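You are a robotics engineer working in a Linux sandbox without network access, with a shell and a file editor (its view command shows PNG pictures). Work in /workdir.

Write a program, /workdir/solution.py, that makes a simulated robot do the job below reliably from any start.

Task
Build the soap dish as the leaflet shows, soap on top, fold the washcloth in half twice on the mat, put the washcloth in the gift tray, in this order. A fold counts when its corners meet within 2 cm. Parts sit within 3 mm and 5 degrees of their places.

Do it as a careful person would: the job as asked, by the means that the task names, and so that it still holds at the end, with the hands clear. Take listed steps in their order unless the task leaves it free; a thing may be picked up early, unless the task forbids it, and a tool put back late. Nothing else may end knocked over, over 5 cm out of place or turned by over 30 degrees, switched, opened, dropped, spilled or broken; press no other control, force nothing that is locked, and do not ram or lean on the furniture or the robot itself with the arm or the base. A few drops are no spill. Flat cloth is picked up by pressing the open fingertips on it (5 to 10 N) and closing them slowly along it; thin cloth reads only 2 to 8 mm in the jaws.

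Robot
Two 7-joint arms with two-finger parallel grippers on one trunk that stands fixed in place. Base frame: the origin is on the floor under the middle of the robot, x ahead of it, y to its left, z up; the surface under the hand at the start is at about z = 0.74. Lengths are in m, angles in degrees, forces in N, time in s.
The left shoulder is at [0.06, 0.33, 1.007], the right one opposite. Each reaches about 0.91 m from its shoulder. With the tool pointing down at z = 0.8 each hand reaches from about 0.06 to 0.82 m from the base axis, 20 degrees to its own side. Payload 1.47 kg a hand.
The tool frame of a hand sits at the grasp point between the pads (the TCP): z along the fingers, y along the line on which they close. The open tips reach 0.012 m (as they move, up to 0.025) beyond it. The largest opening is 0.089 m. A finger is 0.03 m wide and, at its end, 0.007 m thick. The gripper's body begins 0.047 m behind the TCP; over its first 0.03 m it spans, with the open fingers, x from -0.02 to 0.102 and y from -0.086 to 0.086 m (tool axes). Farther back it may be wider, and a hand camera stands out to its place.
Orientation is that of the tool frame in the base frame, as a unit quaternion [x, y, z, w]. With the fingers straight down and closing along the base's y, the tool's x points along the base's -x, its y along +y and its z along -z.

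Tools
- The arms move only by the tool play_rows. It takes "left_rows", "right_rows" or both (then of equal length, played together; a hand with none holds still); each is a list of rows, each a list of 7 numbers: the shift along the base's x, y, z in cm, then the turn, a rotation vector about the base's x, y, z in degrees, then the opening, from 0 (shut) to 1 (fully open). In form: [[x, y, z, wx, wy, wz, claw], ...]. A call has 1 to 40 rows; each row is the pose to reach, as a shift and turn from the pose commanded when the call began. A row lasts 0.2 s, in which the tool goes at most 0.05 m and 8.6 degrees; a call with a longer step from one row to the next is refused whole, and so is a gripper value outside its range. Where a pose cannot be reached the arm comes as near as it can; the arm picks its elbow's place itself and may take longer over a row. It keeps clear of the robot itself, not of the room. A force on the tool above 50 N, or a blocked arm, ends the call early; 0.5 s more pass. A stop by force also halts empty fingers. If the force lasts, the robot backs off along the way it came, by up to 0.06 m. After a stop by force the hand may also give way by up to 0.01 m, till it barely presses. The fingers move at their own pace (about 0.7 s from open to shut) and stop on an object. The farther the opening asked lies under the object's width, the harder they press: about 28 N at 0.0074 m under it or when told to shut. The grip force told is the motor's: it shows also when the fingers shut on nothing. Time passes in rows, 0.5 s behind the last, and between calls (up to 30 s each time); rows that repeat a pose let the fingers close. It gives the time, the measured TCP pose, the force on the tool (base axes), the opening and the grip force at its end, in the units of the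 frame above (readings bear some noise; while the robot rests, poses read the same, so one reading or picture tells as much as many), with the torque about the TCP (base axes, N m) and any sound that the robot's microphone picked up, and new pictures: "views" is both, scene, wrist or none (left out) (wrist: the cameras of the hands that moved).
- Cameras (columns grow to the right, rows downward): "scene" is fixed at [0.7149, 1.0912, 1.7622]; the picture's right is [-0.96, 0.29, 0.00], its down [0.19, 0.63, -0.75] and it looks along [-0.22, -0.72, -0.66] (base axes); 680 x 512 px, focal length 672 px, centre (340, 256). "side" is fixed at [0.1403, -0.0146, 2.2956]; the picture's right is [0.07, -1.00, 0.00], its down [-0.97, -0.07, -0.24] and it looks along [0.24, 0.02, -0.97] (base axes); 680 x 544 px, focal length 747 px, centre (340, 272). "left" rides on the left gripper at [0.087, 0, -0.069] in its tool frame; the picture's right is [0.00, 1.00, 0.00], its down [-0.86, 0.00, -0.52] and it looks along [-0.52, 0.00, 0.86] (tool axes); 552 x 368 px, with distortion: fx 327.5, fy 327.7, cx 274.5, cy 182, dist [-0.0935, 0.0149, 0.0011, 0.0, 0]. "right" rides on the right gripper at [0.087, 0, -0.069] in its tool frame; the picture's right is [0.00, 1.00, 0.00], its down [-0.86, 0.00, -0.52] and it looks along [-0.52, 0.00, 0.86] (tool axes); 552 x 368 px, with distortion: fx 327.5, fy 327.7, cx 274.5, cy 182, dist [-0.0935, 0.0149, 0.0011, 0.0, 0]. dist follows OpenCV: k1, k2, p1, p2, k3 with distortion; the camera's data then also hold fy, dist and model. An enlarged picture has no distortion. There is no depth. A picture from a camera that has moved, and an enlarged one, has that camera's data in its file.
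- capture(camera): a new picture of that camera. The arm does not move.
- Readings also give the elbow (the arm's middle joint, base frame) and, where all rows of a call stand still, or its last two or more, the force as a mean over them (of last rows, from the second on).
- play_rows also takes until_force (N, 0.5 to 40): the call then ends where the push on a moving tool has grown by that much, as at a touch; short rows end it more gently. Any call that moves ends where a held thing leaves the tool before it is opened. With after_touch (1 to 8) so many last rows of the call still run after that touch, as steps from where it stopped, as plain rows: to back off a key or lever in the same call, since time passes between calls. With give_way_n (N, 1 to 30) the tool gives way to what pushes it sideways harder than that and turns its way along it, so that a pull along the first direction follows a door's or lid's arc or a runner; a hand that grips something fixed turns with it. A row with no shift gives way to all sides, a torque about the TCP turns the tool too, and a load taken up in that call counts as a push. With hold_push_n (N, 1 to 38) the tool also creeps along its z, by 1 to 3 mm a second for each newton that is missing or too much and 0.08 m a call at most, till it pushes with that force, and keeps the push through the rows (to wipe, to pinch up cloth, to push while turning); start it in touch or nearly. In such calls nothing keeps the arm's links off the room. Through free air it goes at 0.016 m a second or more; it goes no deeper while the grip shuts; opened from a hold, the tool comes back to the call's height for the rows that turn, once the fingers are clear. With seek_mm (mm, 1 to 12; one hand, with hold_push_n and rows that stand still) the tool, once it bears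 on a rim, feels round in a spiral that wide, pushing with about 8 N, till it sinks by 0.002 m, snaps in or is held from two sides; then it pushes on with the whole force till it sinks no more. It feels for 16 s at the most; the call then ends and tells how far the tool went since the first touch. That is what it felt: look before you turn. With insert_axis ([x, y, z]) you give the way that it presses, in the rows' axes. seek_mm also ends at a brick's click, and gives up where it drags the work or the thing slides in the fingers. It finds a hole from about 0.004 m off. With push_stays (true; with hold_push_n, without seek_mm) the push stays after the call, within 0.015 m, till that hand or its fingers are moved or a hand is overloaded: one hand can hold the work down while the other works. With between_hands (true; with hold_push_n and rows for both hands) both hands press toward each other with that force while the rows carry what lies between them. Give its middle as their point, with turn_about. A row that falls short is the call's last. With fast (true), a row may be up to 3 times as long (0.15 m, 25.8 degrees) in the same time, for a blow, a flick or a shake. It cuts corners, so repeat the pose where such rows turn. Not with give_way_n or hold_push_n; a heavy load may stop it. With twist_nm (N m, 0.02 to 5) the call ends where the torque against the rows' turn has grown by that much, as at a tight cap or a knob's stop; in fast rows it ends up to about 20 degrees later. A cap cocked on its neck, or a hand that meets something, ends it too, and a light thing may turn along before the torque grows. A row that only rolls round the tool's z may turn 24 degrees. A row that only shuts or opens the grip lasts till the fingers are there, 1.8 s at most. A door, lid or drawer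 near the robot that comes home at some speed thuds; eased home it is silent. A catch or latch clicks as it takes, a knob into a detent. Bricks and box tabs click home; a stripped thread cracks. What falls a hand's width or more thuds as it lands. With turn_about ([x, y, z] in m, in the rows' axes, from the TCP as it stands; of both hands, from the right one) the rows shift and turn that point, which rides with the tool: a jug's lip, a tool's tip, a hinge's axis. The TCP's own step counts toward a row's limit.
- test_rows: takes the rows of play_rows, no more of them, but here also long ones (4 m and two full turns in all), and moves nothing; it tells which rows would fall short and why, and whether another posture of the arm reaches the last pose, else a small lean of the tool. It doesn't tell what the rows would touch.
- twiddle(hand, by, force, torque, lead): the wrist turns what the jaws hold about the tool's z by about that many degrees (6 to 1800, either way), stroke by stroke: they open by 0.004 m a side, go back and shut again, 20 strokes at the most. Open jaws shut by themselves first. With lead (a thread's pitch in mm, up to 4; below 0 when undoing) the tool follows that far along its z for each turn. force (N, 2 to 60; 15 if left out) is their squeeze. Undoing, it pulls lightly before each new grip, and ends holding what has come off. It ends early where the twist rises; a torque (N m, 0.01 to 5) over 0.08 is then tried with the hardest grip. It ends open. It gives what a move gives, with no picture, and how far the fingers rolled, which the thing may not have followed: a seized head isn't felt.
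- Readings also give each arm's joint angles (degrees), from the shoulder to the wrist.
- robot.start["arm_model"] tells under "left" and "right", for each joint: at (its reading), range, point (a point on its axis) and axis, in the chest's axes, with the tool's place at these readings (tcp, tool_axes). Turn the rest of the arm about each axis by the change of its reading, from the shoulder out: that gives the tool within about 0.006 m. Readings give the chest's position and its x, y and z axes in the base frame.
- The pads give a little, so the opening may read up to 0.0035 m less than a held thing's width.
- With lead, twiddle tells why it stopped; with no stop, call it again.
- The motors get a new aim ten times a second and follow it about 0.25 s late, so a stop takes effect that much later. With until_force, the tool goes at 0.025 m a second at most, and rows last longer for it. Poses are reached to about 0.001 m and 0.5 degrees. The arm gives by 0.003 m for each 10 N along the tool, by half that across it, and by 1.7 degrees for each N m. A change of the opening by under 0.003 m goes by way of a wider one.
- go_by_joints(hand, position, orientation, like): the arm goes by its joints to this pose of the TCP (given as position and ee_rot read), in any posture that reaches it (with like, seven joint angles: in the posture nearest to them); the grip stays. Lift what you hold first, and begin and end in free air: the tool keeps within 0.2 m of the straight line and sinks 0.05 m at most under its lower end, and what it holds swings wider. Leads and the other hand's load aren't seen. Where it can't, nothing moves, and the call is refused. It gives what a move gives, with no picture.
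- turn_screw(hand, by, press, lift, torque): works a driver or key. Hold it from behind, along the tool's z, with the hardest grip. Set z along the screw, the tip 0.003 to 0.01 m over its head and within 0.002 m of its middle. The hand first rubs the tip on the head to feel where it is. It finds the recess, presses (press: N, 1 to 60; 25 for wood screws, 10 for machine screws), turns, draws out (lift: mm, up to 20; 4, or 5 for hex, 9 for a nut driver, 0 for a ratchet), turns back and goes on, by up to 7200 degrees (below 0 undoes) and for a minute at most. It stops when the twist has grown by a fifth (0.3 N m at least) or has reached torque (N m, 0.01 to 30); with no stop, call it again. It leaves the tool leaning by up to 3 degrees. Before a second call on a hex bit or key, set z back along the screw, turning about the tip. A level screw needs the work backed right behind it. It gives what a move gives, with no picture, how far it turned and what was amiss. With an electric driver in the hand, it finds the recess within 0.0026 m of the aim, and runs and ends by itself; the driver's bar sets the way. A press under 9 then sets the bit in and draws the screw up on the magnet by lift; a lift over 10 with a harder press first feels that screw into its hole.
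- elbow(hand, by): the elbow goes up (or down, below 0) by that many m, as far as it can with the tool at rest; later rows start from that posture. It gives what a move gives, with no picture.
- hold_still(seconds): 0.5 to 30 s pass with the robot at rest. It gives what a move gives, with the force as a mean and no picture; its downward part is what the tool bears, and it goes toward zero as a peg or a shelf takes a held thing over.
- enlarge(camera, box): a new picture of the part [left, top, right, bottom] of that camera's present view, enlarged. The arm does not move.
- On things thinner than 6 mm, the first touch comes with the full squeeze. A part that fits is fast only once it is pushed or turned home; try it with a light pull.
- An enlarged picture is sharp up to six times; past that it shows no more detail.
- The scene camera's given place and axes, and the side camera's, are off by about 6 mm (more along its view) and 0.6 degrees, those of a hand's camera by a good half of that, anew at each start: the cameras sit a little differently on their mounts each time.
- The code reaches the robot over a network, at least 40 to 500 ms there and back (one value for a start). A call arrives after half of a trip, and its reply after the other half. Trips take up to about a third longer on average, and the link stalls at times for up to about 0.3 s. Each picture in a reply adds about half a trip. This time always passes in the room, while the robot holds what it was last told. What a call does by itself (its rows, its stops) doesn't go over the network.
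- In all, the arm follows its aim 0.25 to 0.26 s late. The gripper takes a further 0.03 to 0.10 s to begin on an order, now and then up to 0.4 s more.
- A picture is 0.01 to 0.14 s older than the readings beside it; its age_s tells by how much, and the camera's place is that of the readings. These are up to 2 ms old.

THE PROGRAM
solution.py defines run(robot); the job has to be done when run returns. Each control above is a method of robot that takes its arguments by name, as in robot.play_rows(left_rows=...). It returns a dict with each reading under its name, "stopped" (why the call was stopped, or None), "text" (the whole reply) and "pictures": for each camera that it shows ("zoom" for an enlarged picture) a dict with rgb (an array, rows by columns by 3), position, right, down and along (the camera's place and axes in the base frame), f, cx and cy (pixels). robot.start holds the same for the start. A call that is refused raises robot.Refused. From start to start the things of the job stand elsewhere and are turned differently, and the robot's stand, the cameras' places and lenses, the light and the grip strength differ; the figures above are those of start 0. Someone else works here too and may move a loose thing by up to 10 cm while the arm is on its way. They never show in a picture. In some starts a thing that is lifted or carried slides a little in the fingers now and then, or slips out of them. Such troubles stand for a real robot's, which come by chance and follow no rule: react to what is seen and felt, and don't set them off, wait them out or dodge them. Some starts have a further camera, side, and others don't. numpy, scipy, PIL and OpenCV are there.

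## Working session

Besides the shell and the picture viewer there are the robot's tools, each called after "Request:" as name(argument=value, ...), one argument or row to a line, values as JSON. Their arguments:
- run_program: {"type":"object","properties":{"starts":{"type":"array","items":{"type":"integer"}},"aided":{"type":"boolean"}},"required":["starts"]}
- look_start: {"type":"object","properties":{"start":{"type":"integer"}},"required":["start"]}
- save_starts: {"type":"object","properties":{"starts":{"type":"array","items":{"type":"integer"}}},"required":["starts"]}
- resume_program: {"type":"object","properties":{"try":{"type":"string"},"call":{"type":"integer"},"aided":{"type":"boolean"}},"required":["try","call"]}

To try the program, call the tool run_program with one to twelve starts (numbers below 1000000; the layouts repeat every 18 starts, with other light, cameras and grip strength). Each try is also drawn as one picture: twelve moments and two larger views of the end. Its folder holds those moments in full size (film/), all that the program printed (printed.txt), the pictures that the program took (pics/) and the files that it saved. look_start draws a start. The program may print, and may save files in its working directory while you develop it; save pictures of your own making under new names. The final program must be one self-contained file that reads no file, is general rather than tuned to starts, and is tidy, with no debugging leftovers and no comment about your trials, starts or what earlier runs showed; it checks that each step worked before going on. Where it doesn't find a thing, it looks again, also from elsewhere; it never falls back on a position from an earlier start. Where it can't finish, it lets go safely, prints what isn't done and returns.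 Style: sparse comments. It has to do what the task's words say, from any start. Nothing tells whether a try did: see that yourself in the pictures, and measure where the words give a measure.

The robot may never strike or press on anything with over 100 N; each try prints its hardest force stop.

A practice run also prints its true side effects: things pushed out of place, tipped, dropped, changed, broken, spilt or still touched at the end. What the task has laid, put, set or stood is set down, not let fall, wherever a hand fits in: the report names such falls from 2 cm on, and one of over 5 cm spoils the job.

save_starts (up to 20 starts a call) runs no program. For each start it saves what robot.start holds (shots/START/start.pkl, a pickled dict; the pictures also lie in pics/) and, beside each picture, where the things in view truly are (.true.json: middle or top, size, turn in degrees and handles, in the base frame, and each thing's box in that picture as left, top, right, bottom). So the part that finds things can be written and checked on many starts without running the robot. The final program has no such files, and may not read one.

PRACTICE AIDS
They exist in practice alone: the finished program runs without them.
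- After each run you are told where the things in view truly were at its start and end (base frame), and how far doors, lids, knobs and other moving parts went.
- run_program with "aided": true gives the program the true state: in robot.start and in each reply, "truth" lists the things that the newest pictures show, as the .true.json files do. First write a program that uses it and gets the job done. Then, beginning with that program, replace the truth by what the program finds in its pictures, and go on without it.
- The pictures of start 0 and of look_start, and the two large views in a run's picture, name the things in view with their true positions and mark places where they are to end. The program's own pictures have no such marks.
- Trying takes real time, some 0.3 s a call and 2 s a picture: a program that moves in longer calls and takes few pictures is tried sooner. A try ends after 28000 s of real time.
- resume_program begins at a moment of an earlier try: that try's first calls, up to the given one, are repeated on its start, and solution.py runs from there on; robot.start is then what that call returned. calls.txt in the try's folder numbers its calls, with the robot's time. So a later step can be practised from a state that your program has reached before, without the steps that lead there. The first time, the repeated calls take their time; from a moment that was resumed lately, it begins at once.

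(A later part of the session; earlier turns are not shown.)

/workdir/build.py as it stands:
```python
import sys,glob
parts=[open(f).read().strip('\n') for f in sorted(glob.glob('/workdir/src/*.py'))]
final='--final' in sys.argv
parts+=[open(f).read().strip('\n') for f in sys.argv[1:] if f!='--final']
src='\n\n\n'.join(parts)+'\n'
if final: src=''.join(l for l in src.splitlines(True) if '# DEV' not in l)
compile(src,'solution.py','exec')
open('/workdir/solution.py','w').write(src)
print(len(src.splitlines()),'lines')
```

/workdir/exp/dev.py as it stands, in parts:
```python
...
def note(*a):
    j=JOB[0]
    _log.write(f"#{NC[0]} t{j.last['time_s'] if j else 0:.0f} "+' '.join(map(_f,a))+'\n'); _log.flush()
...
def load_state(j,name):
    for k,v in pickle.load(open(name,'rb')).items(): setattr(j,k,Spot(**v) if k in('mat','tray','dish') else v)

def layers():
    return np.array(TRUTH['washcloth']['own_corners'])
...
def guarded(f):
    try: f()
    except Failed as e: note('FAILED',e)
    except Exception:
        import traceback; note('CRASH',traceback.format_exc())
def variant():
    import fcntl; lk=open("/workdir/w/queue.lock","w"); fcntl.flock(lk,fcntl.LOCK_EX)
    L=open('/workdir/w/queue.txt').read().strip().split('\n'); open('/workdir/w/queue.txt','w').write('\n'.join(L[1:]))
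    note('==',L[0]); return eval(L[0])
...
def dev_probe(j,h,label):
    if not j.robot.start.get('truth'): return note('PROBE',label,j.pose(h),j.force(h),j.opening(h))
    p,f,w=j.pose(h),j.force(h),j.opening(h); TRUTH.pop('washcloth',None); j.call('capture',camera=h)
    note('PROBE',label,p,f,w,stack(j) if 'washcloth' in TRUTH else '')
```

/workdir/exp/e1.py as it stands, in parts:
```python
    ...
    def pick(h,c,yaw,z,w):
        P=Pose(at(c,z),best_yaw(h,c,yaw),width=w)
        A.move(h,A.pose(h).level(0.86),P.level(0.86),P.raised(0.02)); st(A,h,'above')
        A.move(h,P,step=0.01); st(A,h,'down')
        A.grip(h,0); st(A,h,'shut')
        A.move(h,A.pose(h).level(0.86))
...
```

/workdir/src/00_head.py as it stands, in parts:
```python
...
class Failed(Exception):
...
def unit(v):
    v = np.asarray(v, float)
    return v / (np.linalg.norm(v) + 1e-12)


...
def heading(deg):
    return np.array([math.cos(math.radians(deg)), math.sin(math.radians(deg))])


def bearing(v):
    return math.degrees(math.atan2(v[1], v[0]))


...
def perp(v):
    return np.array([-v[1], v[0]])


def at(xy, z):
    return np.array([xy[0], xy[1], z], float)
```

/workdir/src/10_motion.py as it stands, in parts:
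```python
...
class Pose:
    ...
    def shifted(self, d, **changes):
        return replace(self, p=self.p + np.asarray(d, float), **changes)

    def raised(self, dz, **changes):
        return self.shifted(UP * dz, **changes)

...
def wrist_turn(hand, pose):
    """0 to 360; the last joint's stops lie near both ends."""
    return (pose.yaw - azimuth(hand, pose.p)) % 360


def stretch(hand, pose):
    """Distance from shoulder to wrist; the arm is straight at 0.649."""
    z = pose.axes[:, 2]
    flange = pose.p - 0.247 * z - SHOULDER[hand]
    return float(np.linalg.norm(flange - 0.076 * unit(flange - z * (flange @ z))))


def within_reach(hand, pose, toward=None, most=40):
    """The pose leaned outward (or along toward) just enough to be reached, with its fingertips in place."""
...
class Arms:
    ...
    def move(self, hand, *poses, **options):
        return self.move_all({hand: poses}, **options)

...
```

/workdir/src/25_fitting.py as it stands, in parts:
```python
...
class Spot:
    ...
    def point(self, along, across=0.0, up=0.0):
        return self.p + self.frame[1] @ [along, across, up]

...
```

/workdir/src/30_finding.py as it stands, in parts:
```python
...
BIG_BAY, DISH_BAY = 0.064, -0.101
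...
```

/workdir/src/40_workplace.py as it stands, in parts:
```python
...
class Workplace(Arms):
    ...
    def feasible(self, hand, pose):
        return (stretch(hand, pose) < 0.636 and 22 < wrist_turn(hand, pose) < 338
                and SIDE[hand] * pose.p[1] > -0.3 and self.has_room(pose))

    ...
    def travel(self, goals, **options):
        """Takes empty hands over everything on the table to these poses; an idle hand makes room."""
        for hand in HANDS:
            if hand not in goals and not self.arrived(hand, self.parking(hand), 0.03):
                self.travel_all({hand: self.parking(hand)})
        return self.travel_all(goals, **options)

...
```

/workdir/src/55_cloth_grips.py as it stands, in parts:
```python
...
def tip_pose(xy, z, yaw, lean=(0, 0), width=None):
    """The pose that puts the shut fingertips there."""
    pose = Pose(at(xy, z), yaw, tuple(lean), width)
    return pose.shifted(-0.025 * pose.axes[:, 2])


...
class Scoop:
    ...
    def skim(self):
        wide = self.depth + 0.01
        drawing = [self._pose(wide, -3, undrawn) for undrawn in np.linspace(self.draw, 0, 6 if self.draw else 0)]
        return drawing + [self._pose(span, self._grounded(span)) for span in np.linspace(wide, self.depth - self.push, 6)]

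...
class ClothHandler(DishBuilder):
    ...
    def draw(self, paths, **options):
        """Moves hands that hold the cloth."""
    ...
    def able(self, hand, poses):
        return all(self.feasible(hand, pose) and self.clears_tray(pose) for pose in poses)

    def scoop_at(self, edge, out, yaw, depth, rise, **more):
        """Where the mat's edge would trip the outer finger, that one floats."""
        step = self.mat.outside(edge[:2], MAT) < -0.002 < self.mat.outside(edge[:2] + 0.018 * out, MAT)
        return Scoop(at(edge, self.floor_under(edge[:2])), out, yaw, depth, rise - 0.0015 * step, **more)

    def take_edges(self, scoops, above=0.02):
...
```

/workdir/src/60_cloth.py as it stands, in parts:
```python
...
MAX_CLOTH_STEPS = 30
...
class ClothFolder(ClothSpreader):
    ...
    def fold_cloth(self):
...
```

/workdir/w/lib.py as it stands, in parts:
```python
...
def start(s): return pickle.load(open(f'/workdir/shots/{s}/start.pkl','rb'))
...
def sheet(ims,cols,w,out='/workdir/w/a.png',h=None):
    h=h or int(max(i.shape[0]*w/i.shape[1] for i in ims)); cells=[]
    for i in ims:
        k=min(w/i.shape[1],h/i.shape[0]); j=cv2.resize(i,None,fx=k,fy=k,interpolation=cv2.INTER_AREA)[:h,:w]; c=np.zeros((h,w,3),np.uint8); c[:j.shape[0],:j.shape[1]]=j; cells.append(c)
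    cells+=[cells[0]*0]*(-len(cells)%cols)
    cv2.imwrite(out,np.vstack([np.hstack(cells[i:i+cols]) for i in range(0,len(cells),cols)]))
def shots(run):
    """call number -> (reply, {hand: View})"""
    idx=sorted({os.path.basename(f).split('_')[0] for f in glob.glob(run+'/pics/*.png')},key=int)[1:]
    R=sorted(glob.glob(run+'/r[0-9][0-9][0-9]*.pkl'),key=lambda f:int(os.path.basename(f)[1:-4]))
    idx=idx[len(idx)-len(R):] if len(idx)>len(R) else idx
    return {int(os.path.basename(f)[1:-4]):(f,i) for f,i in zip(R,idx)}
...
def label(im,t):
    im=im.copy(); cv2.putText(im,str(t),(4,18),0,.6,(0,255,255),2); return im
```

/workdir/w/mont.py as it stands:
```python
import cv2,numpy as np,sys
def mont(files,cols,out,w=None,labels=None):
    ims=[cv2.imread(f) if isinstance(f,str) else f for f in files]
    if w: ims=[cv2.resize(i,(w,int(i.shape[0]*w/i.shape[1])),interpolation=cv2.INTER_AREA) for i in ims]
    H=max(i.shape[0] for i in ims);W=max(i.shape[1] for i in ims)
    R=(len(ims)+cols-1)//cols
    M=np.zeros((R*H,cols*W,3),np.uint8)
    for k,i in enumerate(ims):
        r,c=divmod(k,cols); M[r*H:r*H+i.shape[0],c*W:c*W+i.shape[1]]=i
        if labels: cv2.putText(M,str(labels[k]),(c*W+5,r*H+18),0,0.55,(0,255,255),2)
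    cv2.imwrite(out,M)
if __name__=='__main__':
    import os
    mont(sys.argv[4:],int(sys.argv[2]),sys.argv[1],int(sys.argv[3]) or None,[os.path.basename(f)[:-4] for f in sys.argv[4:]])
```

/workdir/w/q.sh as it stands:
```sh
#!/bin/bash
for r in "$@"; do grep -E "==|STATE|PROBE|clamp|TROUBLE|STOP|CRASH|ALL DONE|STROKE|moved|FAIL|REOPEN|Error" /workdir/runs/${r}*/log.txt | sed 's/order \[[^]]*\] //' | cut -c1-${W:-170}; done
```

```bash
cd /workdir && cat w/lib.py | head -60
```

```text
import glob,json,pickle,sys,os
for f in sorted(glob.glob('/workdir/src/*.py')): exec(compile(open(f).read(),f,'exec'))
note=lambda *a: None
sys.path.insert(0,'/workdir/w')
from mont import mont
def load(png):
    d=json.load(open(png[:-4]+'.json')); d['rgb']=cv2.imread(png)[...,::-1].copy(); return d
def things(s):
    th={}
    for f in sorted(glob.glob(f'/workdir/shots/{s}/pics/*.true.json')):
        for t in json.load(open(f))['things']:
            t=dict(t); t.pop('box',None); th[json.dumps(t)]=t
    out={}
    for t in th.values(): out.setdefault(t['name'],[]).append(t)
    return out
def start(s): return pickle.load(open(f'/workdir/shots/{s}/start.pkl','rb'))
def bgr(a): return np.ascontiguousarray(a[...,::-1])
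def rtruth(run):
    th={}
    for f in sorted(glob.glob(run+'/r*.pkl')):
        for t in pickle.load(open(f,'rb'))['truth']:
            t=dict(t); t.pop('box',None); th[json.dumps(t)]=t
    out={}
    for t in th.values(): out.setdefault(t['name'],[]).append(t)
    return out
def views(run,hand,mount=np.zeros(6),width=MAX_OPEN):
    P=[load(f) for f in sorted(glob.glob(f'{run}/pics/*_{hand}.png'))]; c=cast_of(P[1]['rgb'])
    return [View(p,mount,c,width) for p in P]
def draw(v,shape,frame,box=None,scale=3,col=(0,255,0),im=None):
    if im is None: im=cv2.resize(bgr(v.rgb),None,fx=scale,fy=scale,interpolation=cv2.INTER_CUBIC)
    px=(v.project(frame[0]+shape[:,:3]@frame[1].T)+.5)*scale-.5
    for p in px: cv2.circle(im,(int(p[0]*16),int(p[1]*16)),10,col,-1,cv2.LINE_AA,4)
    if box: 
        lo=np.maximum(px.min(0)-box,0).astype(int); hi=(px.max(0)+box).astype(int); return im[lo[1]:hi[1],lo[0]:hi[0]]
    return im
def sheet(ims,cols,w,out='/workdir/w/a.png',h=None):
    h=h or int(max(i.shape[0]*w/i.shape[1] for i in ims)); cells=[]
    for i in ims:
        k=min(w/i.shape[1],h/i.shape[0]); j=cv2.resize(i,None,fx=k,fy=k,interpolation=cv2.INTER_AREA)[:h,:w]; c=np.zeros((h,w,3),np.uint8); c[:j.shape[0],:j.shape[1]]=j; cells.append(c)
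    cells+=[cells[0]*0]*(-len(cells)%cols)
    cv2.imwrite(out,np.vstack([np.hstack(cells[i:i+cols]) for i in range(0,len(cells),cols)]))
def shots(run):
    """call number -> (reply, {hand: View})"""
    idx=sorted({os.path.basename(f).split('_')[0] for f in glob.glob(run+'/pics/*.png')},key=int)[1:]
    R=sorted(glob.glob(run+'/r[0-9][0-9][0-9]*.pkl'),key=lambda f:int(os.path.basename(f)[1:-4]))
    idx=idx[len(idx)-len(R):] if len(idx)>len(R) else idx
    return {int(os.path.basename(f)[1:-4]):(f,i) for f,i in zip(R,idx)}
def shot(run,n,hand=None):
    f,i=shots(run)[n]; r=pickle.load(open(f,'rb'))
    hand=hand or [h for h in HANDS if os.path.exists(f'{run}/pics/{i}_{h}.png')][0]
    p=load(f'{run}/pics/{i}_{hand}.png'); v=View(p,r['mount'][hand],r['cast'].get(hand,cast_of(p['rgb'])),r[hand+'_grip_width']); v.reply=r; v.hand=hand
    v.pose=Pose.of(r[hand+'_position'],Rotation.from_quat(r[hand+'_ee_rot']))
    return v
def label(im,t):
    im=im.copy(); cv2.putText(im,str(t),(4,18),0,.6,(0,255,255),2); return im
```

```bash
cd /workdir && cat > w/pick.py <<'E'
exec(open('/workdir/w/lib.py').read())
# pick.py cols width run:n,n run:n ...
ims=[]
for a in sys.argv[3:]:
    r,ns=a.split(':'); run=glob.glob(f'/workdir/runs/{r}')[0]; S=shots(run)
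    for n in map(int,ns.split(',')):
        for f in sorted(glob.glob(f'{run}/pics/{S[n][1]}_*.png')): ims.append(label(cv2.imread(f),f"{r[-7:]} {n}"))
sheet(ims,int(sys.argv[1]),int(sys.argv[2]))
E
python3 w/pick.py 4 460 071_start32:199,206,338,525 071_start31:345,356 071_start25:300,309 071_start22:333,340 071_start21:325 071_start29:356
```

```text
(no output)
```

View /workdir/w/a.png

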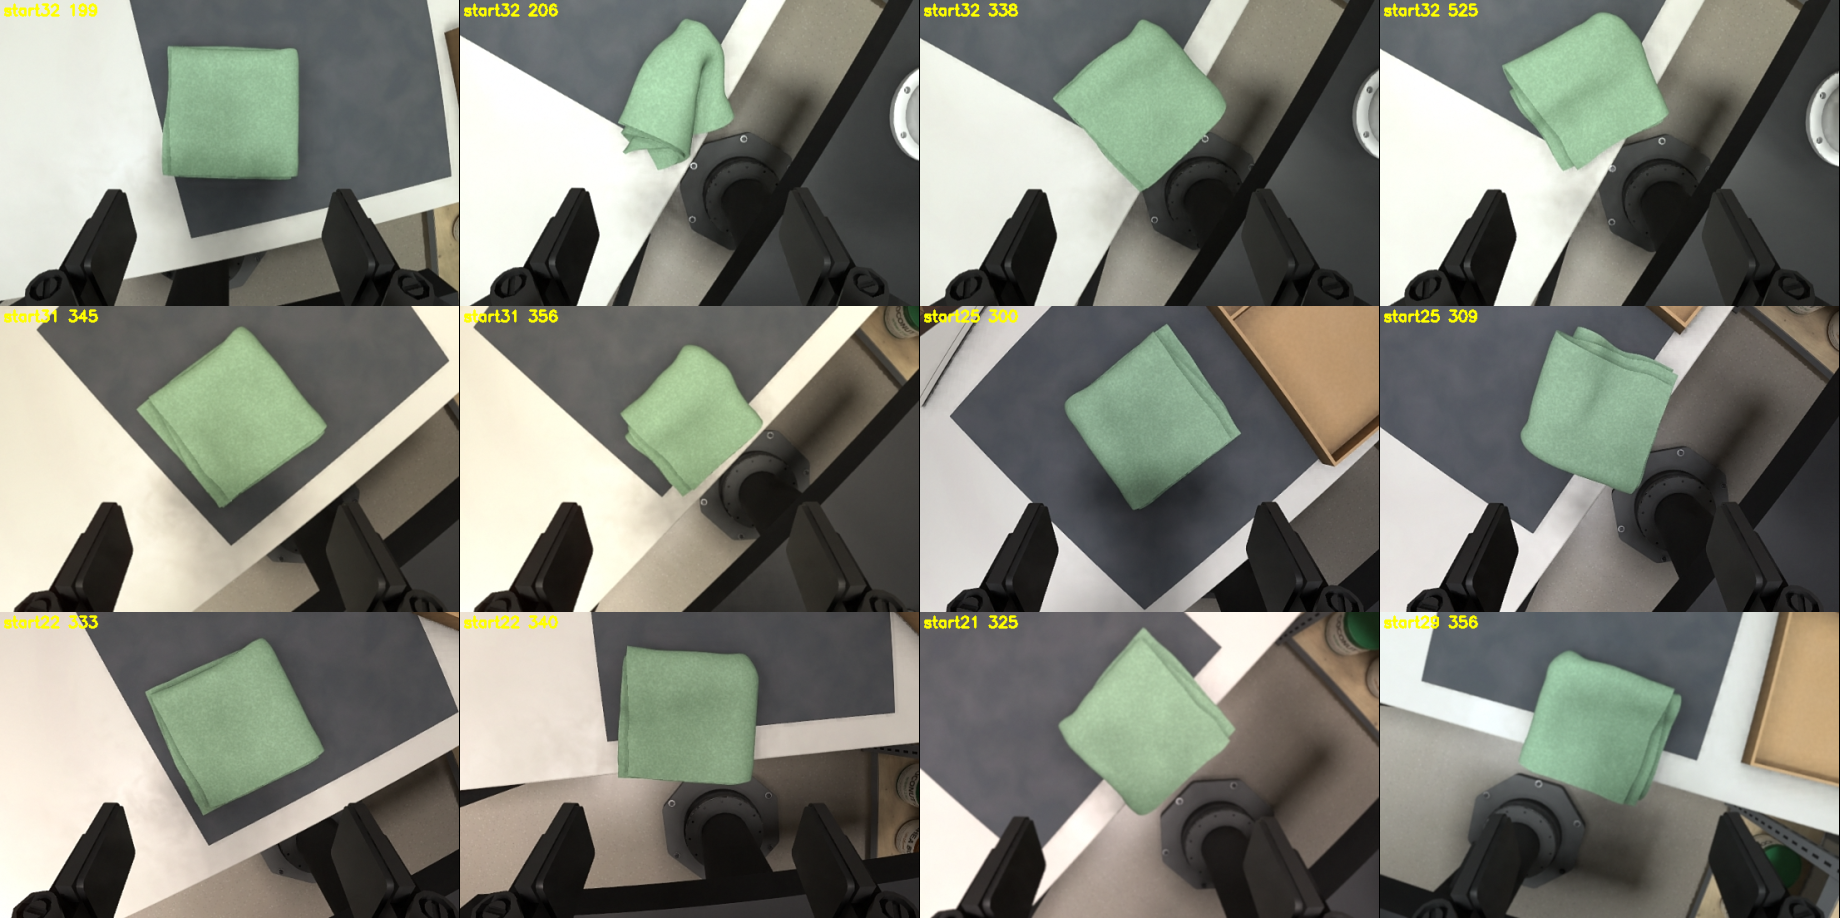

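```bash
cd /workdir; cat exp/e11.py; cat runs/022*/log.txt | cut -c1-260 | tail -20; cat runs/023*/log.txt | cut -c1-260 | tail -20; ls runs/022*/pics runs/023*/pics; cat exp/c4.py
```

```text
def run(robot):
    V=variant()
    A=Arms(robot); s=robot.start
    c=cl(s); X=np.array([1.,0]); Y=np.array([0,1.]); h='right'
    pts=cloth_pts(View(s['pictures']['left'],width=MAX_OPEN),[.53,.04])
    mid=pts[np.abs(pts[:,0]-0.535)<0.02]; base=np.array([V.get('x',0.53),np.percentile(mid[:,1],0.3)]); print(base,pts.min(0),pts.max(0))
    res('before',abcd(c,Y))
    park(A,'left')
    out=-Y; yaw=180; d=V.get('d',0.03)
    push,rest=edge_path2(base,out,d,0,yaw,V.get('roll',15),V.get('r1',0.02),gap=0.01,zi=0.752)
    P=push[0]
    A.move(h,A.aim[h].level(max(0.83,A.aim[h].p[2])),P.level(0.83),P.level(0.83),step=0.07,turn=20,fast=True); A.move(h,P.raised(0.025),P.raised(0.025),step=0.025)
    A.move(h,A.aim[h].raised(-0.035),step=0.004,until_force=5); st(A,h,'touch')
    off=A.aim[h].p-P.p; print(off)
    r=A.move(h,*[q.shifted(off) for q in push[1:]+rest],turn=8,hold_push_n=6,views='wrist')
    res('w',A.opening(h),abcd(cl(r),Y))
    def way(xy,z,yaw,lean,w=0):
        P=Pose(at(xy,z),yaw,tuple(lean),w); return P.shifted(-0.025*P.axes[:,2])
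    g=base-out*d
    r=A.move(h,way(g+Y*0.01,0.80,180,(0,0)),way(g+Y*0.05,0.87,180,(0,0)),way(g+Y*0.07,0.93,180,(0,0)),step=0.025,views='both'); res('hang',spread(cl(r)))
    T=np.array([0.611,-0.426]); e=heading(-105); y2=180-15; end=T+e*(0.078-d); lean=-e*V.get('lean',0); drop=0.125; z0=0.746+drop
    prof=[(-(drop-0.03)-0.09,z0+0.04),(-(drop-0.03)-0.01,z0-0.03),(-0.012,0.772),(0,0.762)]
    W=[way(end+e*u,z,y2,lean) for u,z in prof]
    r=A.move(h,W[0].level(0.96),W[0],W[0],step=0.03,views='wrist'); cl(r)
    r=A.move(h,*W[1:],step=0.015,views='wrist'); res('laid',abcd(cl(r),-e))
    a=A.aim[h]
    r=A.move(h,replace(a,width=0.03),a.shifted(at(e*0.02,0.004),width=0.03),a.shifted(at(e*0.03,0.07),width=0.03),step=0.012); st(A,h)
    r,v=look(A,h,T,0.25); res('look',abcd(cl(r),-e))
 cloth [[0.466, 0.114, 0.746], [0.467, 0.114, 0.763], [0.463, 0.126, 0.756], [0.462, 0.115, 0.752]] open 0.26 top 0.774 d01 d23 d02 d13 d03 d12 [0.017, 0.012, 0.016, 0.012, 0.007, 0.014]
[ 0.53  -0.038] [ 0.44  -0.039] [0.61  0.126]
[   77s t=275.2] touch right p=[ 0.5311 -0.0333  0.7738] yaw=180.0 lean=[-0.1 13.6] w=0.0401 F=[-1.0, -0.7, 2.8] q=[57.1, 33.4, -30.1, 111.8, 45.6, 40.3, -3.6] stop=stopped in row 8 (right hand): the force on the tool changed by as much as was asked; the comma
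[ 0.0011    -0.0003604  0.0033441]
 cloth [[0.466, 0.114, 0.746], [0.466, 0.11, 0.764], [0.463, 0.126, 0.756], [0.462, 0.115, 0.752]] open 0.24 top 0.781 d01 d23 d02 d13 d03 d12 [0.018, 0.012, 0.016, 0.014, 0.007, 0.018]
 cloth [[0.466, 0.082, 0.776], [0.472, 0.099, 0.799], [0.476, 0.096, 0.774], [0.465, 0.089, 0.776]] open 0.09 top 0.943 d01 d23 d02 d13 d03 d12 [0.029, 0.013, 0.017, 0.026, 0.007, 0.025]
 cloth [[0.583, -0.284, 0.754], [0.596, -0.266, 0.777], [0.599, -0.275, 0.751], [0.584, -0.278, 0.753]] open 0.09 top 0.925 d01 d23 d02 d13 d03 d12 [0.032, 0.015, 0.019, 0.029, 0.006, 0.028]
 cloth [[0.578, -0.315, 0.757], [0.588, -0.329, 0.769], [0.598, -0.314, 0.768], [0.582, -0.316, 0.765]] open 0.26 top 0.778 d01 d23 d02 d13 d03 d12 [0.021, 0.016, 0.023, 0.015, 0.009, 0.018]
[  152s t=291.9]  right p=[ 0.5895 -0.5016  0.8516] yaw=165.2 lean=[-0.2 -0.3] w=0.0298 F=[0.5, 0.5, 0.0] q=[23.4, 33.2, -48.2, 104.1, 29.1, 56.1, -22.2] stop=None
 cloth [[0.579, -0.315, 0.755], [0.583, -0.337, 0.767], [0.599, -0.314, 0.768], [0.582, -0.316, 0.762]] open 0.28 top 0.781 d01 d23 d02 d13 d03 d12 [0.025, 0.018, 0.024, 0.022, 0.008, 0.028]
 cloth [[0.466, 0.114, 0.746], [0.467, 0.114, 0.763], [0.463, 0.126, 0.756], [0.462, 0.115, 0.752]] open 0.26 top 0.774 d01 d23 d02 d13 d03 d12 [0.017, 0.012, 0.016, 0.012, 0.007, 0.014]
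[ 0.53  -0.038] [ 0.44  -0.039] [0.61  0.126]
[   12s t=275.4] touch right p=[ 0.5312 -0.033   0.7734] yaw=179.9 lean=[ 0.1 13.6] w=0.0401 F=[-1.6, -0.8, 3.2] q=[57.2, 33.4, -29.9, 112.0, 45.5, 39.9, -3.5] stop=stopped in row 8 (right hand): the force on the tool changed by as much as was asked; the comma
[ 1.20000000e-03 -6.03995442e-05  2.94410360e-03]
 cloth [[0.466, 0.114, 0.746], [0.466, 0.109, 0.764], [0.463, 0.126, 0.757], [0.463, 0.115, 0.752]] open 0.24 top 0.781 d01 d23 d02 d13 d03 d12 [0.019, 0.012, 0.017, 0.014, 0.007, 0.019]
 cloth [[0.46, 0.076, 0.777], [0.471, 0.092, 0.799], [0.468, 0.09, 0.775], [0.46, 0.083, 0.776]] open 0.09 top 0.943 d01 d23 d02 d13 d03 d12 [0.029, 0.011, 0.016, 0.027, 0.007, 0.024]
 cloth [[0.581, -0.289, 0.759], [0.602, -0.267, 0.788], [0.6, -0.273, 0.759], [0.588, -0.285, 0.757]] open 0.1 top 0.927 d01 d23 d02 d13 d03 d12 [0.042, 0.017, 0.025, 0.038, 0.008, 0.03]
 cloth [[0.571, -0.315, 0.755], [0.585, -0.332, 0.769], [0.593, -0.312, 0.768], [0.579, -0.315, 0.765]] open 0.27 top 0.788 d01 d23 d02 d13 d03 d12 [0.026, 0.015, 0.026, 0.018, 0.013, 0.022]
[   79s t=292.0]  right p=[ 0.5882 -0.5149  0.855 ] yaw=164.8 lean=[ 8.1 29.2] w=0.0302 F=[0.5, 0.5, 0.1] q=[4.6, 38.4, -44.6, 95.5, 55.6, 78.5, -44.2] stop=None
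 cloth [[0.571, -0.315, 0.755], [0.585, -0.332, 0.769], [0.593, -0.312, 0.768], [0.579, -0.315, 0.765]] open 0.28 top 0.782 d01 d23 d02 d13 d03 d12 [0.026, 0.015, 0.026, 0.018, 0.013, 0.022]
runs/022_start0/pics:
175_left.json
175_left.png
181_right.json
181_right.png
182_right.json
182_right.png
182_scene.json
182_scene.png
183_right.json
183_right.png
184_right.json
184_right.png
186_right.json
186_right.png

runs/023_start0/pics:
176_left.json
176_left.png
181_right.json
181_right.png
182_right.json
182_right.png
182_scene.json
182_scene.png
183_right.json
183_right.png
184_right.json
184_right.png
186_right.json
186_right.png
def variant():
    L=open('/workdir/w/queue.txt').read().strip().split('\n'); open('/workdir/w/queue.txt','w').write('\n'.join(L[1:]))
    res('==',L[0]); return eval(L[0])
def res(*a):
    note(*a); open('/workdir/w/results.txt','a').write(os.path.basename(os.getcwd())[:3]+' '+' '.join(map(_f,a))+'\n')
def scoop(edge,out,yaw,depth,rise,gap,pushed,last):
    def pose(span,a=None):
        a=-math.degrees(math.asin(rise/(span+0.007))) if a is None else a
        return astride(edge+at(-out*depth,rise),out,span,a,yaw)
    a0=-math.degrees(math.asin(rise/(pushed+0.007)))
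    return [pose(s) for s in np.linspace(depth+gap,pushed,7)],[pose(pushed*(1-t)+0.0005,a0+(last-a0)*min(1,t*1.3)) for t in np.linspace(0,1,8)[1:]]
def load_share(j,h):
    P=j.pose(h); return np.round(j.force(h),0), round(float((np.array(j.last[h+'_ft_torque'])@P.axes)[0]),2)
def yz(j,h): return [q[1:] for q in in_tool(j,h)]
def run(robot):
    j=ClothFolder(robot); JOB[0]=j; V=variant()
    load_state(j,'/workdir/runs/031_start5/state.pkl')
    for t in robot.start['truth']: TRUTH[t['name']]=t
    ORDER[:]=[2,1,0,3]; side=-1; h='right'
    def f():
        c=layers(); k=c[:,:2].mean(0); out=heading(180); d=V['d']; inset=V.get('inset',.03)
        edge=k+np.array([0,inset]); yaw=90
        res('mat edge',j.mat.outside(edge,MAT)*1000,j.mat,edge)
        skim,roll=scoop(at(edge,j.floor_under(edge)),out,yaw,d,V.get('rise',.0135),0.01,d-V.get('push',.008),V.get('last',-10))
        j.travel({h:skim[0].raised(0.08)})
        j.move(h,skim[0].raised(0.025),skim[0].raised(0.025),step=0.025); j.settle(h,skim[0].raised(0.025),0.0007,2)
        j.lower(h,j.aim[h].raised(-0.035),6)
        off=j.aim[h].p-skim[0].p; res('touch',off*1000,load_share(j,h))
        path=skim+roll; i0=0
        for i in V.get('phases',(6,13)):
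            off=j.aim[h].p-path[i0].p
            j.move(h,*[q.shifted(off*[0,0,1]) for q in path[i0+1:i+1]],turn=8,hold_push_n=V.get('f',7),views='wrist'); i0=i
            res(round(j.opening(h)*1000,1),round(dist(j.pose(h).lean,(0,0))),'dz',round((j.pose(h).p[2]-path[i].p[2])*1000,1),load_share(j,h),yz(j,h),j.last['stopped'] and j.last['stopped'][:90])
        j.grip({h:0}); hold=edge-out*d
        j.move(h,*[tip_pose(hold-heading(bearing(out)+45)*b,z,yaw,-out*l) for b,z,l in((0.005,0.79,10),(0.04,0.86,10),(0.07,0.95,10))],step=0.025,views='wrist'); res('lift',j.opening(h),in_tool(j,h))
        bay=j.tray.point(BIG_BAY)[:2]; L=V.get('lay',25)
        way=max((heading(j.tray.yaw+90*q) for q in range(1,4) if q!=0),key=lambda w:w@unit(SHOULDER[h][:2]-bay)); note('way',way,j.tray)
        end=bay+way*(0.082-d)+perp(way)*(0.075-inset); y=bearing(way)-90
        go=heading(bearing(way)+V.get('dir',40)); P=[within_reach(h,tip_pose(end+go*u,z,y,-way*l),most=40-l) for u,z,l in((-0.2,0.96,10),(-0.19,0.935,10),(-0.14,0.875,10),(-0.02,0.778,L),(0,0.762,L))]
        j.draw({h:P[:1]*3},step=0.03,views='wrist'); j.draw({h:P[1:]},step=0.015,views='wrist'); res('laid',in_tool(j,h))
        j.move(h,*[P[-1].shifted(at(way*u,up),width=w) for u,up,w in((0.006,0.0,0.02),(0.014,0.004,0.03),(0.03,0.018,0.03),(0.04,0.07,0.03))],step=0.012)
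        j.cloth_at=bay; j.look_at_cloth(0.758,0.3); res('IN TRAY',abcd(perp(way),1),j.tray.local(layers().mean(0))*1000)
    guarded(f)
```

```bash
cd /workdir && cat > exp/r6.py <<'E'
V={}
def far_transfer(self, corners):
    hand, side = 'right', self.fold_side
    k2, k3 = corners[:1:-1][::side]
    e = heading(self.fold_yaw); f = perp(e)*side
    inset = V.get('inset',.025); d=V.get('d',.03)
    out = heading(self.fold_yaw + side*V.get('skew',0))
    edge = k2.p[:2] + unit(k3.p-k2.p)[:2]*inset
    centre = np.mean([c.p for c in corners],0)[:2]
    hold = edge - d*out; lead = unit(hold-centre); L = max((hold-c.p[:2])@lead for c in corners)
    ways=[]
    for cam in (90,-90):
        yaw=bearing(out)+cam
        scoop=self.scoop_at(edge,out,yaw,d,V.get('rise',.0135),push=V.get('push',.008),last_slope=V.get('last',-10))
        if not self.able(hand,scoop.extremes): continue
        for k in range(4):
            turn=self.tray.yaw+90*k-self.fold_yaw; R=Rotation.from_euler('z',turn,degrees=True).as_matrix()[:2,:2]
            along=R@lead; o=R@out; end=self.tray.point(BIG_BAY)[:2]+R@(hold-centre)+V.get('over',.005)*along
            D=V.get('drag',.02)
            path=[within_reach(hand,tip_pose(end+along*u,z,yaw+turn,-o*lean)) for u,z,lean in ((-L-D,.82+L,10),(-L-D,.765+L,10),(-.7*L-D,.755+.7*L,10),(-D,.778,V.get('lay',0)),(0,.762,V.get('lay',0)))]
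            if all(p and self.feasible(hand,p) and stretch(hand,p)>.22 for p in path):
                ways.append((abs(wrist_turn(hand,path[0])-wrist_turn(hand,scoop.skim[0]))/30+sum(np.linalg.norm(p.lean) for p in path)/5+20*(along@heading(self.tray.yaw)>.8),len(ways),scoop,path,turn,o,yaw))
    _,_,scoop,path,turn,o,yaw=min(ways)
    note('far',edge,yaw,turn,L)
    self.travel({hand:scoop.skim[0].raised(.08)})
    self.take_edges({hand:scoop},.015)
    dev_probe(self,hand,'shut')
    self.draw({hand:[tip_pose(hold-lead*u,z,yaw,-out*l) for u,z,l in ((.005,.79,10),(.25*L,.76+.55*L,10),(.45*L,.77+L,10),(.45*L,.82+L,10))]},step=.025)
    dev_probe(self,hand,'hang')
    self.fold_yaw+=turn; self.cloth_at=self.tray.point(BIG_BAY)
    self.draw({hand:path[:1]*3},step=.03); self.draw({hand:path[1:]},step=.015)
    dev_probe(self,hand,'laid')
    self.move(hand,*[path[-1].shifted(at(o*u,up),width=w) for u,up,w in ((0.006,0,0.02),(0.014,0.004,0.03),(0.03,0.018,0.03),(0.04,0.07,0.03))],step=0.012)
ClothFolder.lay_in_tray=far_transfer
def run(robot):
    j=ClothFolder(robot); JOB[0]=j; V.update(variant()); load_state(j,'/workdir/runs/'+V['st']+'.pkl'); note('DISH DONE')
    for t in robot.start.get('truth',[]): TRUTH[t['name']]=t
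    j.order=np.argsort(layers()[:,2])
    def stop(o): raise Failed('reopen')
    j.open_further=stop; globals().update(MAX_CLOTH_STEPS=2)
    guarded(lambda: (j.fold_cloth(),note('ALL DONE')))
E
cat > w/queue.txt <<'E'
dict(st='051_start8/state189',inset=.025)
dict(st='051_start8/state189',inset=.07)
E
python3 build.py exp/dev.py exp/r6.py && python3 w/undef.py
```

```text
2218 lines
undefined {}
self attrs set()
unused ['save_state'] ['T0']
```

Request:
resume_program(
  try="051_start8",
  call=189,
  aided=true,
)

```text
start 8: the program ran to its end; ended at 431 s after 18 calls; force stops 0; side effects: none; picture: runs/072_start8/film.png
truly, at the start (base frame, m): slat middle [0.38, 0.064, 0.75], turned 48.0 degrees; slat middle [0.432, 0.218, 0.748], turned -141.0 degrees; slat middle [0.419, -0.098, 0.75], turned 96.0 degrees; slat middle [0.402, 0.439, 0.748], turned 94.0 degrees; slat middle [0.592, 0.0, 0.75], turned -85.0 degrees; slat middle [0.395, 0.137, 0.75], turned 78.0 degrees; orange soap middle [0.542, -0.467, 0.757], turned 25.0 degrees; washcloth middle [0.58, 0.342, 0.76], its own corners [[0.583, 0.341, 0.743], [0.632, 0.234, 0.743], [0.465, 0.377, 0.743], [0.625, 0.48, 0.744]], 34% lying open; mat top [0.512, -0.04, 0.742], turned 90.0 degrees; gift tray inside top [0.542, -0.467, 0.744], turned -147.0 degrees; soap dish middle [0.452, -0.328, 0.752], turned 33.0 degrees; gift tray middle [0.507, -0.413, 0.752], turned 33.0 degrees
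truly, at the end (base frame, m): slat middle [0.437, -0.338, 0.761], turned 34.0 degrees; slat middle [0.481, -0.309, 0.761], turned -146.0 degrees; slat middle [0.394, -0.367, 0.761], turned 34.0 degrees; slat middle [0.502, -0.295, 0.761], turned 34.0 degrees; slat middle [0.416, -0.352, 0.761], turned -146.0 degrees; slat middle [0.459, -0.323, 0.761], turned 34.0 degrees; orange soap middle [0.449, -0.331, 0.783], turned 34.0 degrees; washcloth middle [0.545, -0.479, 0.757], its own corners [[0.541, -0.403, 0.747], [0.559, -0.384, 0.759], [0.555, -0.391, 0.777], [0.54, -0.435, 0.747]], 26% lying open; mat top [0.512, -0.04, 0.742], turned 90.0 degrees; gift tray inside top [0.542, -0.467, 0.744], turned -147.0 degrees; gift tray middle [0.507, -0.413, 0.752], turned 33.0 degrees; soap dish middle [0.448, -0.331, 0.752], turned 34.0 degrees
```

Request:
resume_program(
  try="051_start8",
  call=189,
  aided=true,
)

```text
start 8: the program ran to its end; ended at 430 s after 18 calls; force stops 0; side effects: none; picture: runs/073_start8/film.png
truly, at the start (base frame, m): slat middle [0.38, 0.064, 0.75], turned 48.0 degrees; slat middle [0.432, 0.218, 0.748], turned -141.0 degrees; slat middle [0.419, -0.098, 0.75], turned 96.0 degrees; slat middle [0.402, 0.439, 0.748], turned 94.0 degrees; slat middle [0.592, 0.0, 0.75], turned -85.0 degrees; slat middle [0.395, 0.137, 0.75], turned 78.0 degrees; orange soap middle [0.542, -0.467, 0.757], turned 25.0 degrees; washcloth middle [0.58, 0.342, 0.76], its own corners [[0.583, 0.341, 0.743], [0.632, 0.234, 0.743], [0.465, 0.377, 0.743], [0.625, 0.48, 0.744]], 34% lying open; mat top [0.512, -0.04, 0.742], turned 90.0 degrees; gift tray inside top [0.542, -0.467, 0.744], turned -147.0 degrees; soap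 dish middle [0.452, -0.328, 0.752], turned 33.0 degrees; gift tray middle [0.507, -0.413, 0.752], turned 33.0 degrees
truly, at the end (base frame, m): slat middle [0.437, -0.338, 0.761], turned 34.0 degrees; slat middle [0.481, -0.31, 0.761], turned -146.0 degrees; slat middle [0.394, -0.367, 0.761], turned 34.0 degrees; slat middle [0.502, -0.295, 0.761], turned 33.0 degrees; slat middle [0.416, -0.352, 0.761], turned -146.0 degrees; slat middle [0.459, -0.323, 0.761], turned 34.0 degrees; orange soap middle [0.449, -0.331, 0.783], turned 34.0 degrees; washcloth middle [0.534, -0.463, 0.758], its own corners [[0.631, -0.485, 0.752], [0.634, -0.49, 0.759], [0.625, -0.481, 0.768], [0.618, -0.479, 0.747]], 26% lying open; mat top [0.512, -0.04, 0.742], turned 90.0 degrees; gift tray inside top [0.542, -0.467, 0.744], turned -147.0 degrees; gift tray middle [0.507, -0.413, 0.752], turned 33.0 degrees; soap dish middle [0.448, -0.331, 0.752], turned 34.0 degrees
```

```bash
cd /workdir; W=210 w/q.sh 072 073; ls runs/072*/pics runs/073*/pics | grep png
```

```text
#0 t393 == dict(st='051_start8/state189',inset=.025)
#2 t396 STATE 2 True along [0, 10, 9, -2] across [0, -2, 3, 5] z [5, 12, 19, 29] xy 13 xyz 25
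#10 t411 PROBE shut P<502.5,85.3,781.1 y-92.9 l-10.0,0.2> [1.8 -1 6.5] 0.0086 along [0, 10, 9, -2] across [0, -2, 3, 5] z [5, 12, 19, 26] xy 13
#12 t414 PROBE hang P<447.6,27.9,1008.6 y-92.9 l-10.6,0.4> [-0.1 -0.3 -0.1] 0.0086 along [0, 8, 3, 1] across [0, -14, -29, -58] z [120, 124, 135, 139] xy 58
#15 t424 PROBE laid P<613.5,-471.3,785.1 y-147.0 l-0.5,0.3> [-3 1 4] 0.0086 along [0, 14, 41, 34] across [0, -28, -40, -38] z [6, 7, 18, 37] xy 57
#18 t431 STATE 2 True along [0, 21, 47, 39] across [0, -24, -28, -25] z [7, 7, 19, 37] xy 54 xyz 56
#18 t431 ALL DONE
#0 t393 == dict(st='051_start8/state189',inset=.07)
#2 t396 STATE 2 True along [0, 10, 9, -2] across [0, -2, 3, 5] z [5, 12, 19, 29] xy 13 xyz 25
#11 t412 PROBE shut P<501.6,40.0,780.0 y-93.4 l-9.7,0.8> [1.9 1.7 5.7] 0.0092 along [0, 9, 8, -4] across [0, -1, 3, 5] z [5, 12, 19, 28] xy 14
#13 t415 PROBE hang P<443.1,38.9,965.4 y-92.4 l-10.4,-0.1> [-0.5 0.7 -0.4] 0.0092 along [0, 8, 4, -1] across [0, -18, -28, -36] z [66, 72, 84, 97] xy 36
#16 t425 PROBE laid P<510.1,-493.5,787.1 y123.3 l0.8,0.7> [2.1 2.5 4.2] 0.0089 along [0, 12, 16, 4] across [0, -10, -11, -8] z [7, 11, 18, 27] xy 19
#18 t430 STATE 2 True along [0, 12, 18, 5] across [0, -8, -8, -5] z [7, 12, 19, 28] xy 19 xyz 23
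#18 t430 ALL DONE
230_left.png
232_left.png
240_right.png
243_right.png
246_right.png
248_right.png
249_right.png
230_left.png
232_left.png
242_right.png
244_right.png
247_right.png
249_right.png
```

```bash
cd /workdir && python3 w/mont.py w/a.png 4 460 runs/073_start8/pics/{242,244,247,249}_right.png runs/072_start8/pics/{240,243,246,248}_right.png; grep -E "far|touch|scoop" runs/073*/log.txt | cut -c1-200
```

```text
#2 t396 far [0.5271 0.03847] -92.98 576 0.1231
#8 t408 edge touch [-0.2512 1.021 0.2249] [0.3 0.5 2.2]
#9 t410 scoop [[0.0224 [3.4 1.2 6.7]]]
#10 t412 scoop [[0.0092 [1.9 1.7 5.7]]]
```

View /workdir/w/a.png

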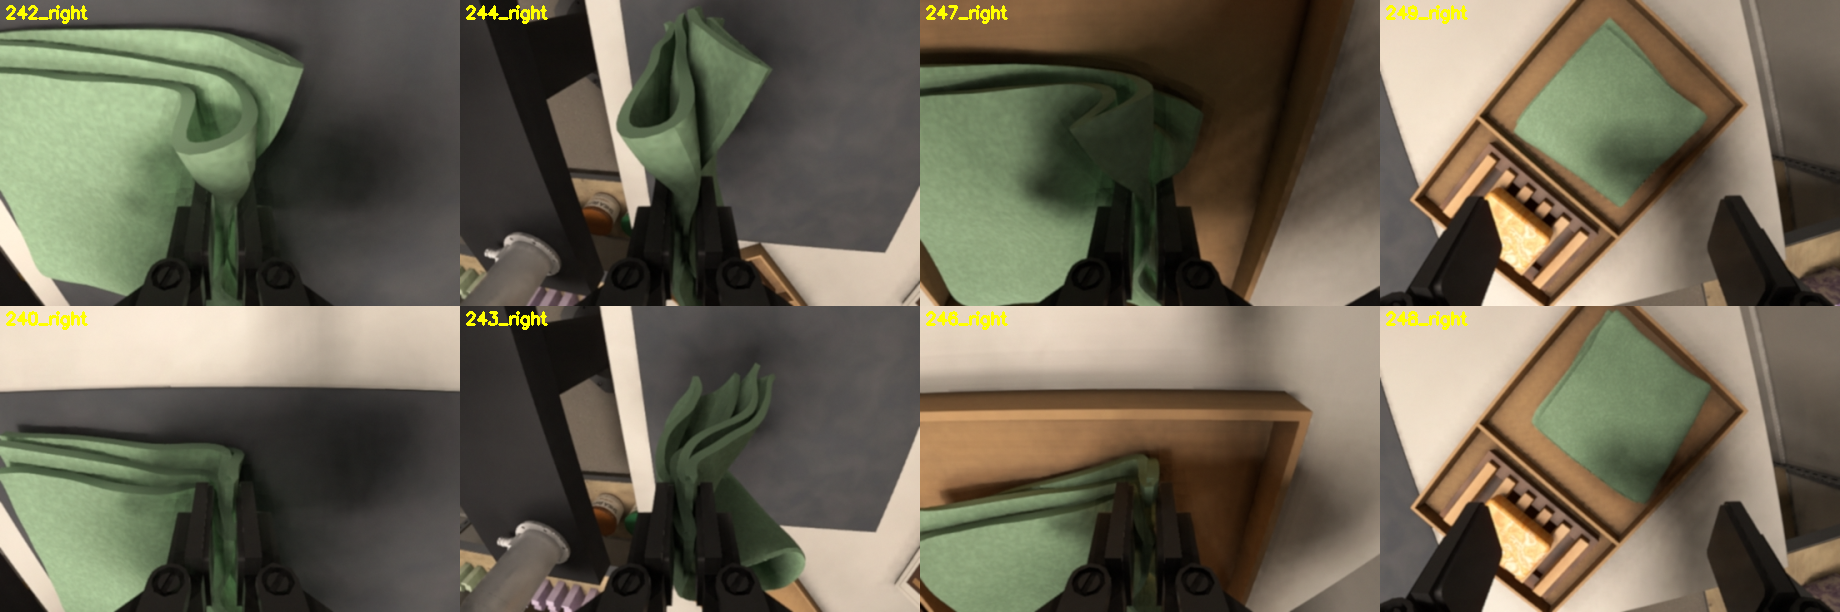

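```bash
cd /workdir; cat > w/queue.txt <<'E'
dict(st='051_start8/state189',inset=.075,lay=25,drag=.03,over=.012)
dict(st='051_start8/state189',inset=.075,lay=25,drag=.07,over=.012)
E
sed -i "/dev_probe(self,hand,'hang')/d" exp/r6.py; python3 build.py exp/dev.py exp/r6.py
```

```text
2217 lines
```

Request:
resume_program(
  try="051_start8",
  call=189,
  aided=true,
)

```text
start 8: the program ran to its end; ended at 429 s after 16 calls; force stops 0; side effects: none; picture: runs/074_start8/film.png
truly, at the start (base frame, m): slat middle [0.38, 0.064, 0.75], turned 48.0 degrees; slat middle [0.432, 0.218, 0.748], turned -141.0 degrees; slat middle [0.419, -0.098, 0.75], turned 96.0 degrees; slat middle [0.402, 0.439, 0.748], turned 94.0 degrees; slat middle [0.592, 0.0, 0.75], turned -85.0 degrees; slat middle [0.395, 0.137, 0.75], turned 78.0 degrees; orange soap middle [0.542, -0.467, 0.757], turned 25.0 degrees; washcloth middle [0.58, 0.342, 0.76], its own corners [[0.583, 0.341, 0.743], [0.632, 0.234, 0.743], [0.465, 0.377, 0.743], [0.625, 0.48, 0.744]], 34% lying open; mat top [0.512, -0.04, 0.742], turned 90.0 degrees; gift tray inside top [0.542, -0.467, 0.744], turned -147.0 degrees; soap dish middle [0.452, -0.328, 0.752], turned 33.0 degrees; gift tray middle [0.507, -0.413, 0.752], turned 33.0 degrees
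truly, at the end (base frame, m): slat middle [0.437, -0.338, 0.761], turned 34.0 degrees; slat middle [0.481, -0.31, 0.761], turned -146.0 degrees; slat middle [0.394, -0.367, 0.761], turned 34.0 degrees; slat middle [0.502, -0.295, 0.761], turned 33.0 degrees; slat middle [0.416, -0.352, 0.761], turned -146.0 degrees; slat middle [0.459, -0.323, 0.761], turned 34.0 degrees; orange soap middle [0.449, -0.331, 0.783], turned 34.0 degrees; washcloth middle [0.543, -0.461, 0.756], its own corners [[0.644, -0.486, 0.754], [0.639, -0.483, 0.76], [0.63, -0.469, 0.769], [0.641, -0.482, 0.747]], 27% lying open; mat top [0.512, -0.04, 0.742], turned 90.0 degrees; gift tray inside top [0.542, -0.467, 0.744], turned -147.0 degrees; gift tray middle [0.507, -0.413, 0.752], turned 33.0 degrees; soap dish middle [0.448, -0.331, 0.752], turned 34.0 degrees
```

Request:
resume_program(
  try="051_start8",
  call=189,
  aided=true,
)

```text
start 8: the program ran to its end; ended at 430 s after 17 calls; force stops 0; side effects: none; picture: runs/075_start8/film.png
truly, at the start (base frame, m): slat middle [0.38, 0.064, 0.75], turned 48.0 degrees; slat middle [0.432, 0.218, 0.748], turned -141.0 degrees; slat middle [0.419, -0.098, 0.75], turned 96.0 degrees; slat middle [0.402, 0.439, 0.748], turned 94.0 degrees; slat middle [0.592, 0.0, 0.75], turned -85.0 degrees; slat middle [0.395, 0.137, 0.75], turned 78.0 degrees; orange soap middle [0.542, -0.467, 0.757], turned 25.0 degrees; washcloth middle [0.58, 0.342, 0.76], its own corners [[0.583, 0.341, 0.743], [0.632, 0.234, 0.743], [0.465, 0.377, 0.743], [0.625, 0.48, 0.744]], 34% lying open; mat top [0.512, -0.04, 0.742], turned 90.0 degrees; gift tray inside top [0.542, -0.467, 0.744], turned -147.0 degrees; soap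 dish middle [0.452, -0.328, 0.752], turned 33.0 degrees; gift tray middle [0.507, -0.413, 0.752], turned 33.0 degrees
truly, at the end (base frame, m): slat middle [0.437, -0.339, 0.761], turned 33.0 degrees; slat middle [0.48, -0.31, 0.761], turned -147.0 degrees; slat middle [0.393, -0.367, 0.761], turned 33.0 degrees; slat middle [0.502, -0.296, 0.761], turned 33.0 degrees; slat middle [0.415, -0.352, 0.761], turned -147.0 degrees; slat middle [0.459, -0.324, 0.761], turned 33.0 degrees; orange soap middle [0.449, -0.331, 0.783], turned 33.0 degrees; washcloth middle [0.54, -0.463, 0.757], its own corners [[0.641, -0.489, 0.747], [0.635, -0.486, 0.755], [0.627, -0.474, 0.765], [0.618, -0.494, 0.747]], 27% lying open; mat top [0.512, -0.04, 0.742], turned 90.0 degrees; gift tray inside top [0.541, -0.468, 0.744], turned -147.0 degrees; gift tray middle [0.506, -0.414, 0.752], turned 33.0 degrees; soap dish middle [0.448, -0.331, 0.752], turned 33.0 degrees
```

```bash
cd /workdir; W=210 w/q.sh 074 075; grep -h " far " runs/07[45]*/log.txt
```

```text
#0 t393 == dict(st='051_start8/state189',inset=.075,lay=25,drag=.03,over=.012)
#2 t396 STATE 2 True along [0, 10, 9, -2] across [0, -2, 3, 5] z [5, 12, 19, 29] xy 13 xyz 25
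#10 t410 PROBE shut P<502.1,34.9,780.3 y-92.9 l-9.8,0.3> [1.8 0.1 6.6] 0.0092 along [0, 9, 8, -4] across [0, -1, 3, 6] z [5, 12, 19, 28] xy 15
#14 t423 PROBE laid P<491.8,-498.3,781.4 y123.6 l21.3,14.3> [3 2.6 2.3] 0.0092 along [0, 5, -1, -18] across [0, 0, 1, 0] z [7, 14, 20, 30] xy 23
#16 t428 STATE 2 True along [0, 5, 0, -17] across [0, 0, 2, 2] z [7, 14, 20, 29] xy 22 xyz 28
#16 t428 ALL DONE
#0 t393 == dict(st='051_start8/state189',inset=.075,lay=25,drag=.07,over=.012)
#2 t396 STATE 2 True along [0, 10, 9, -2] across [0, -2, 3, 5] z [5, 12, 19, 29] xy 13 xyz 25
#11 t411 PROBE shut P<501.5,36.0,780.6 y-92.9 l-10.3,0.5> [1.8 -0.8 6.2] 0.0092 along [0, 9, 8, -4] across [0, -1, 3, 5] z [5, 12, 19, 28] xy 14
#15 t425 PROBE laid P<489.9,-498.6,782.7 y123.0 l21.2,14.4> [2.7 0.9 1.8] 0.0093 along [0, 8, 3, -13] across [0, -22, -19, -19] z [7, 8, 15, 26] xy 24
#17 t430 STATE 2 True along [0, 9, 3, -12] across [0, -22, -19, -19] z [7, 7, 15, 25] xy 24 xyz 28
#17 t430 ALL DONE
#2 t396 far [0.527 0.03344] -92.92 576 0.1152
#2 t396 far [0.527 0.03344] -92.92 576 0.1152
```

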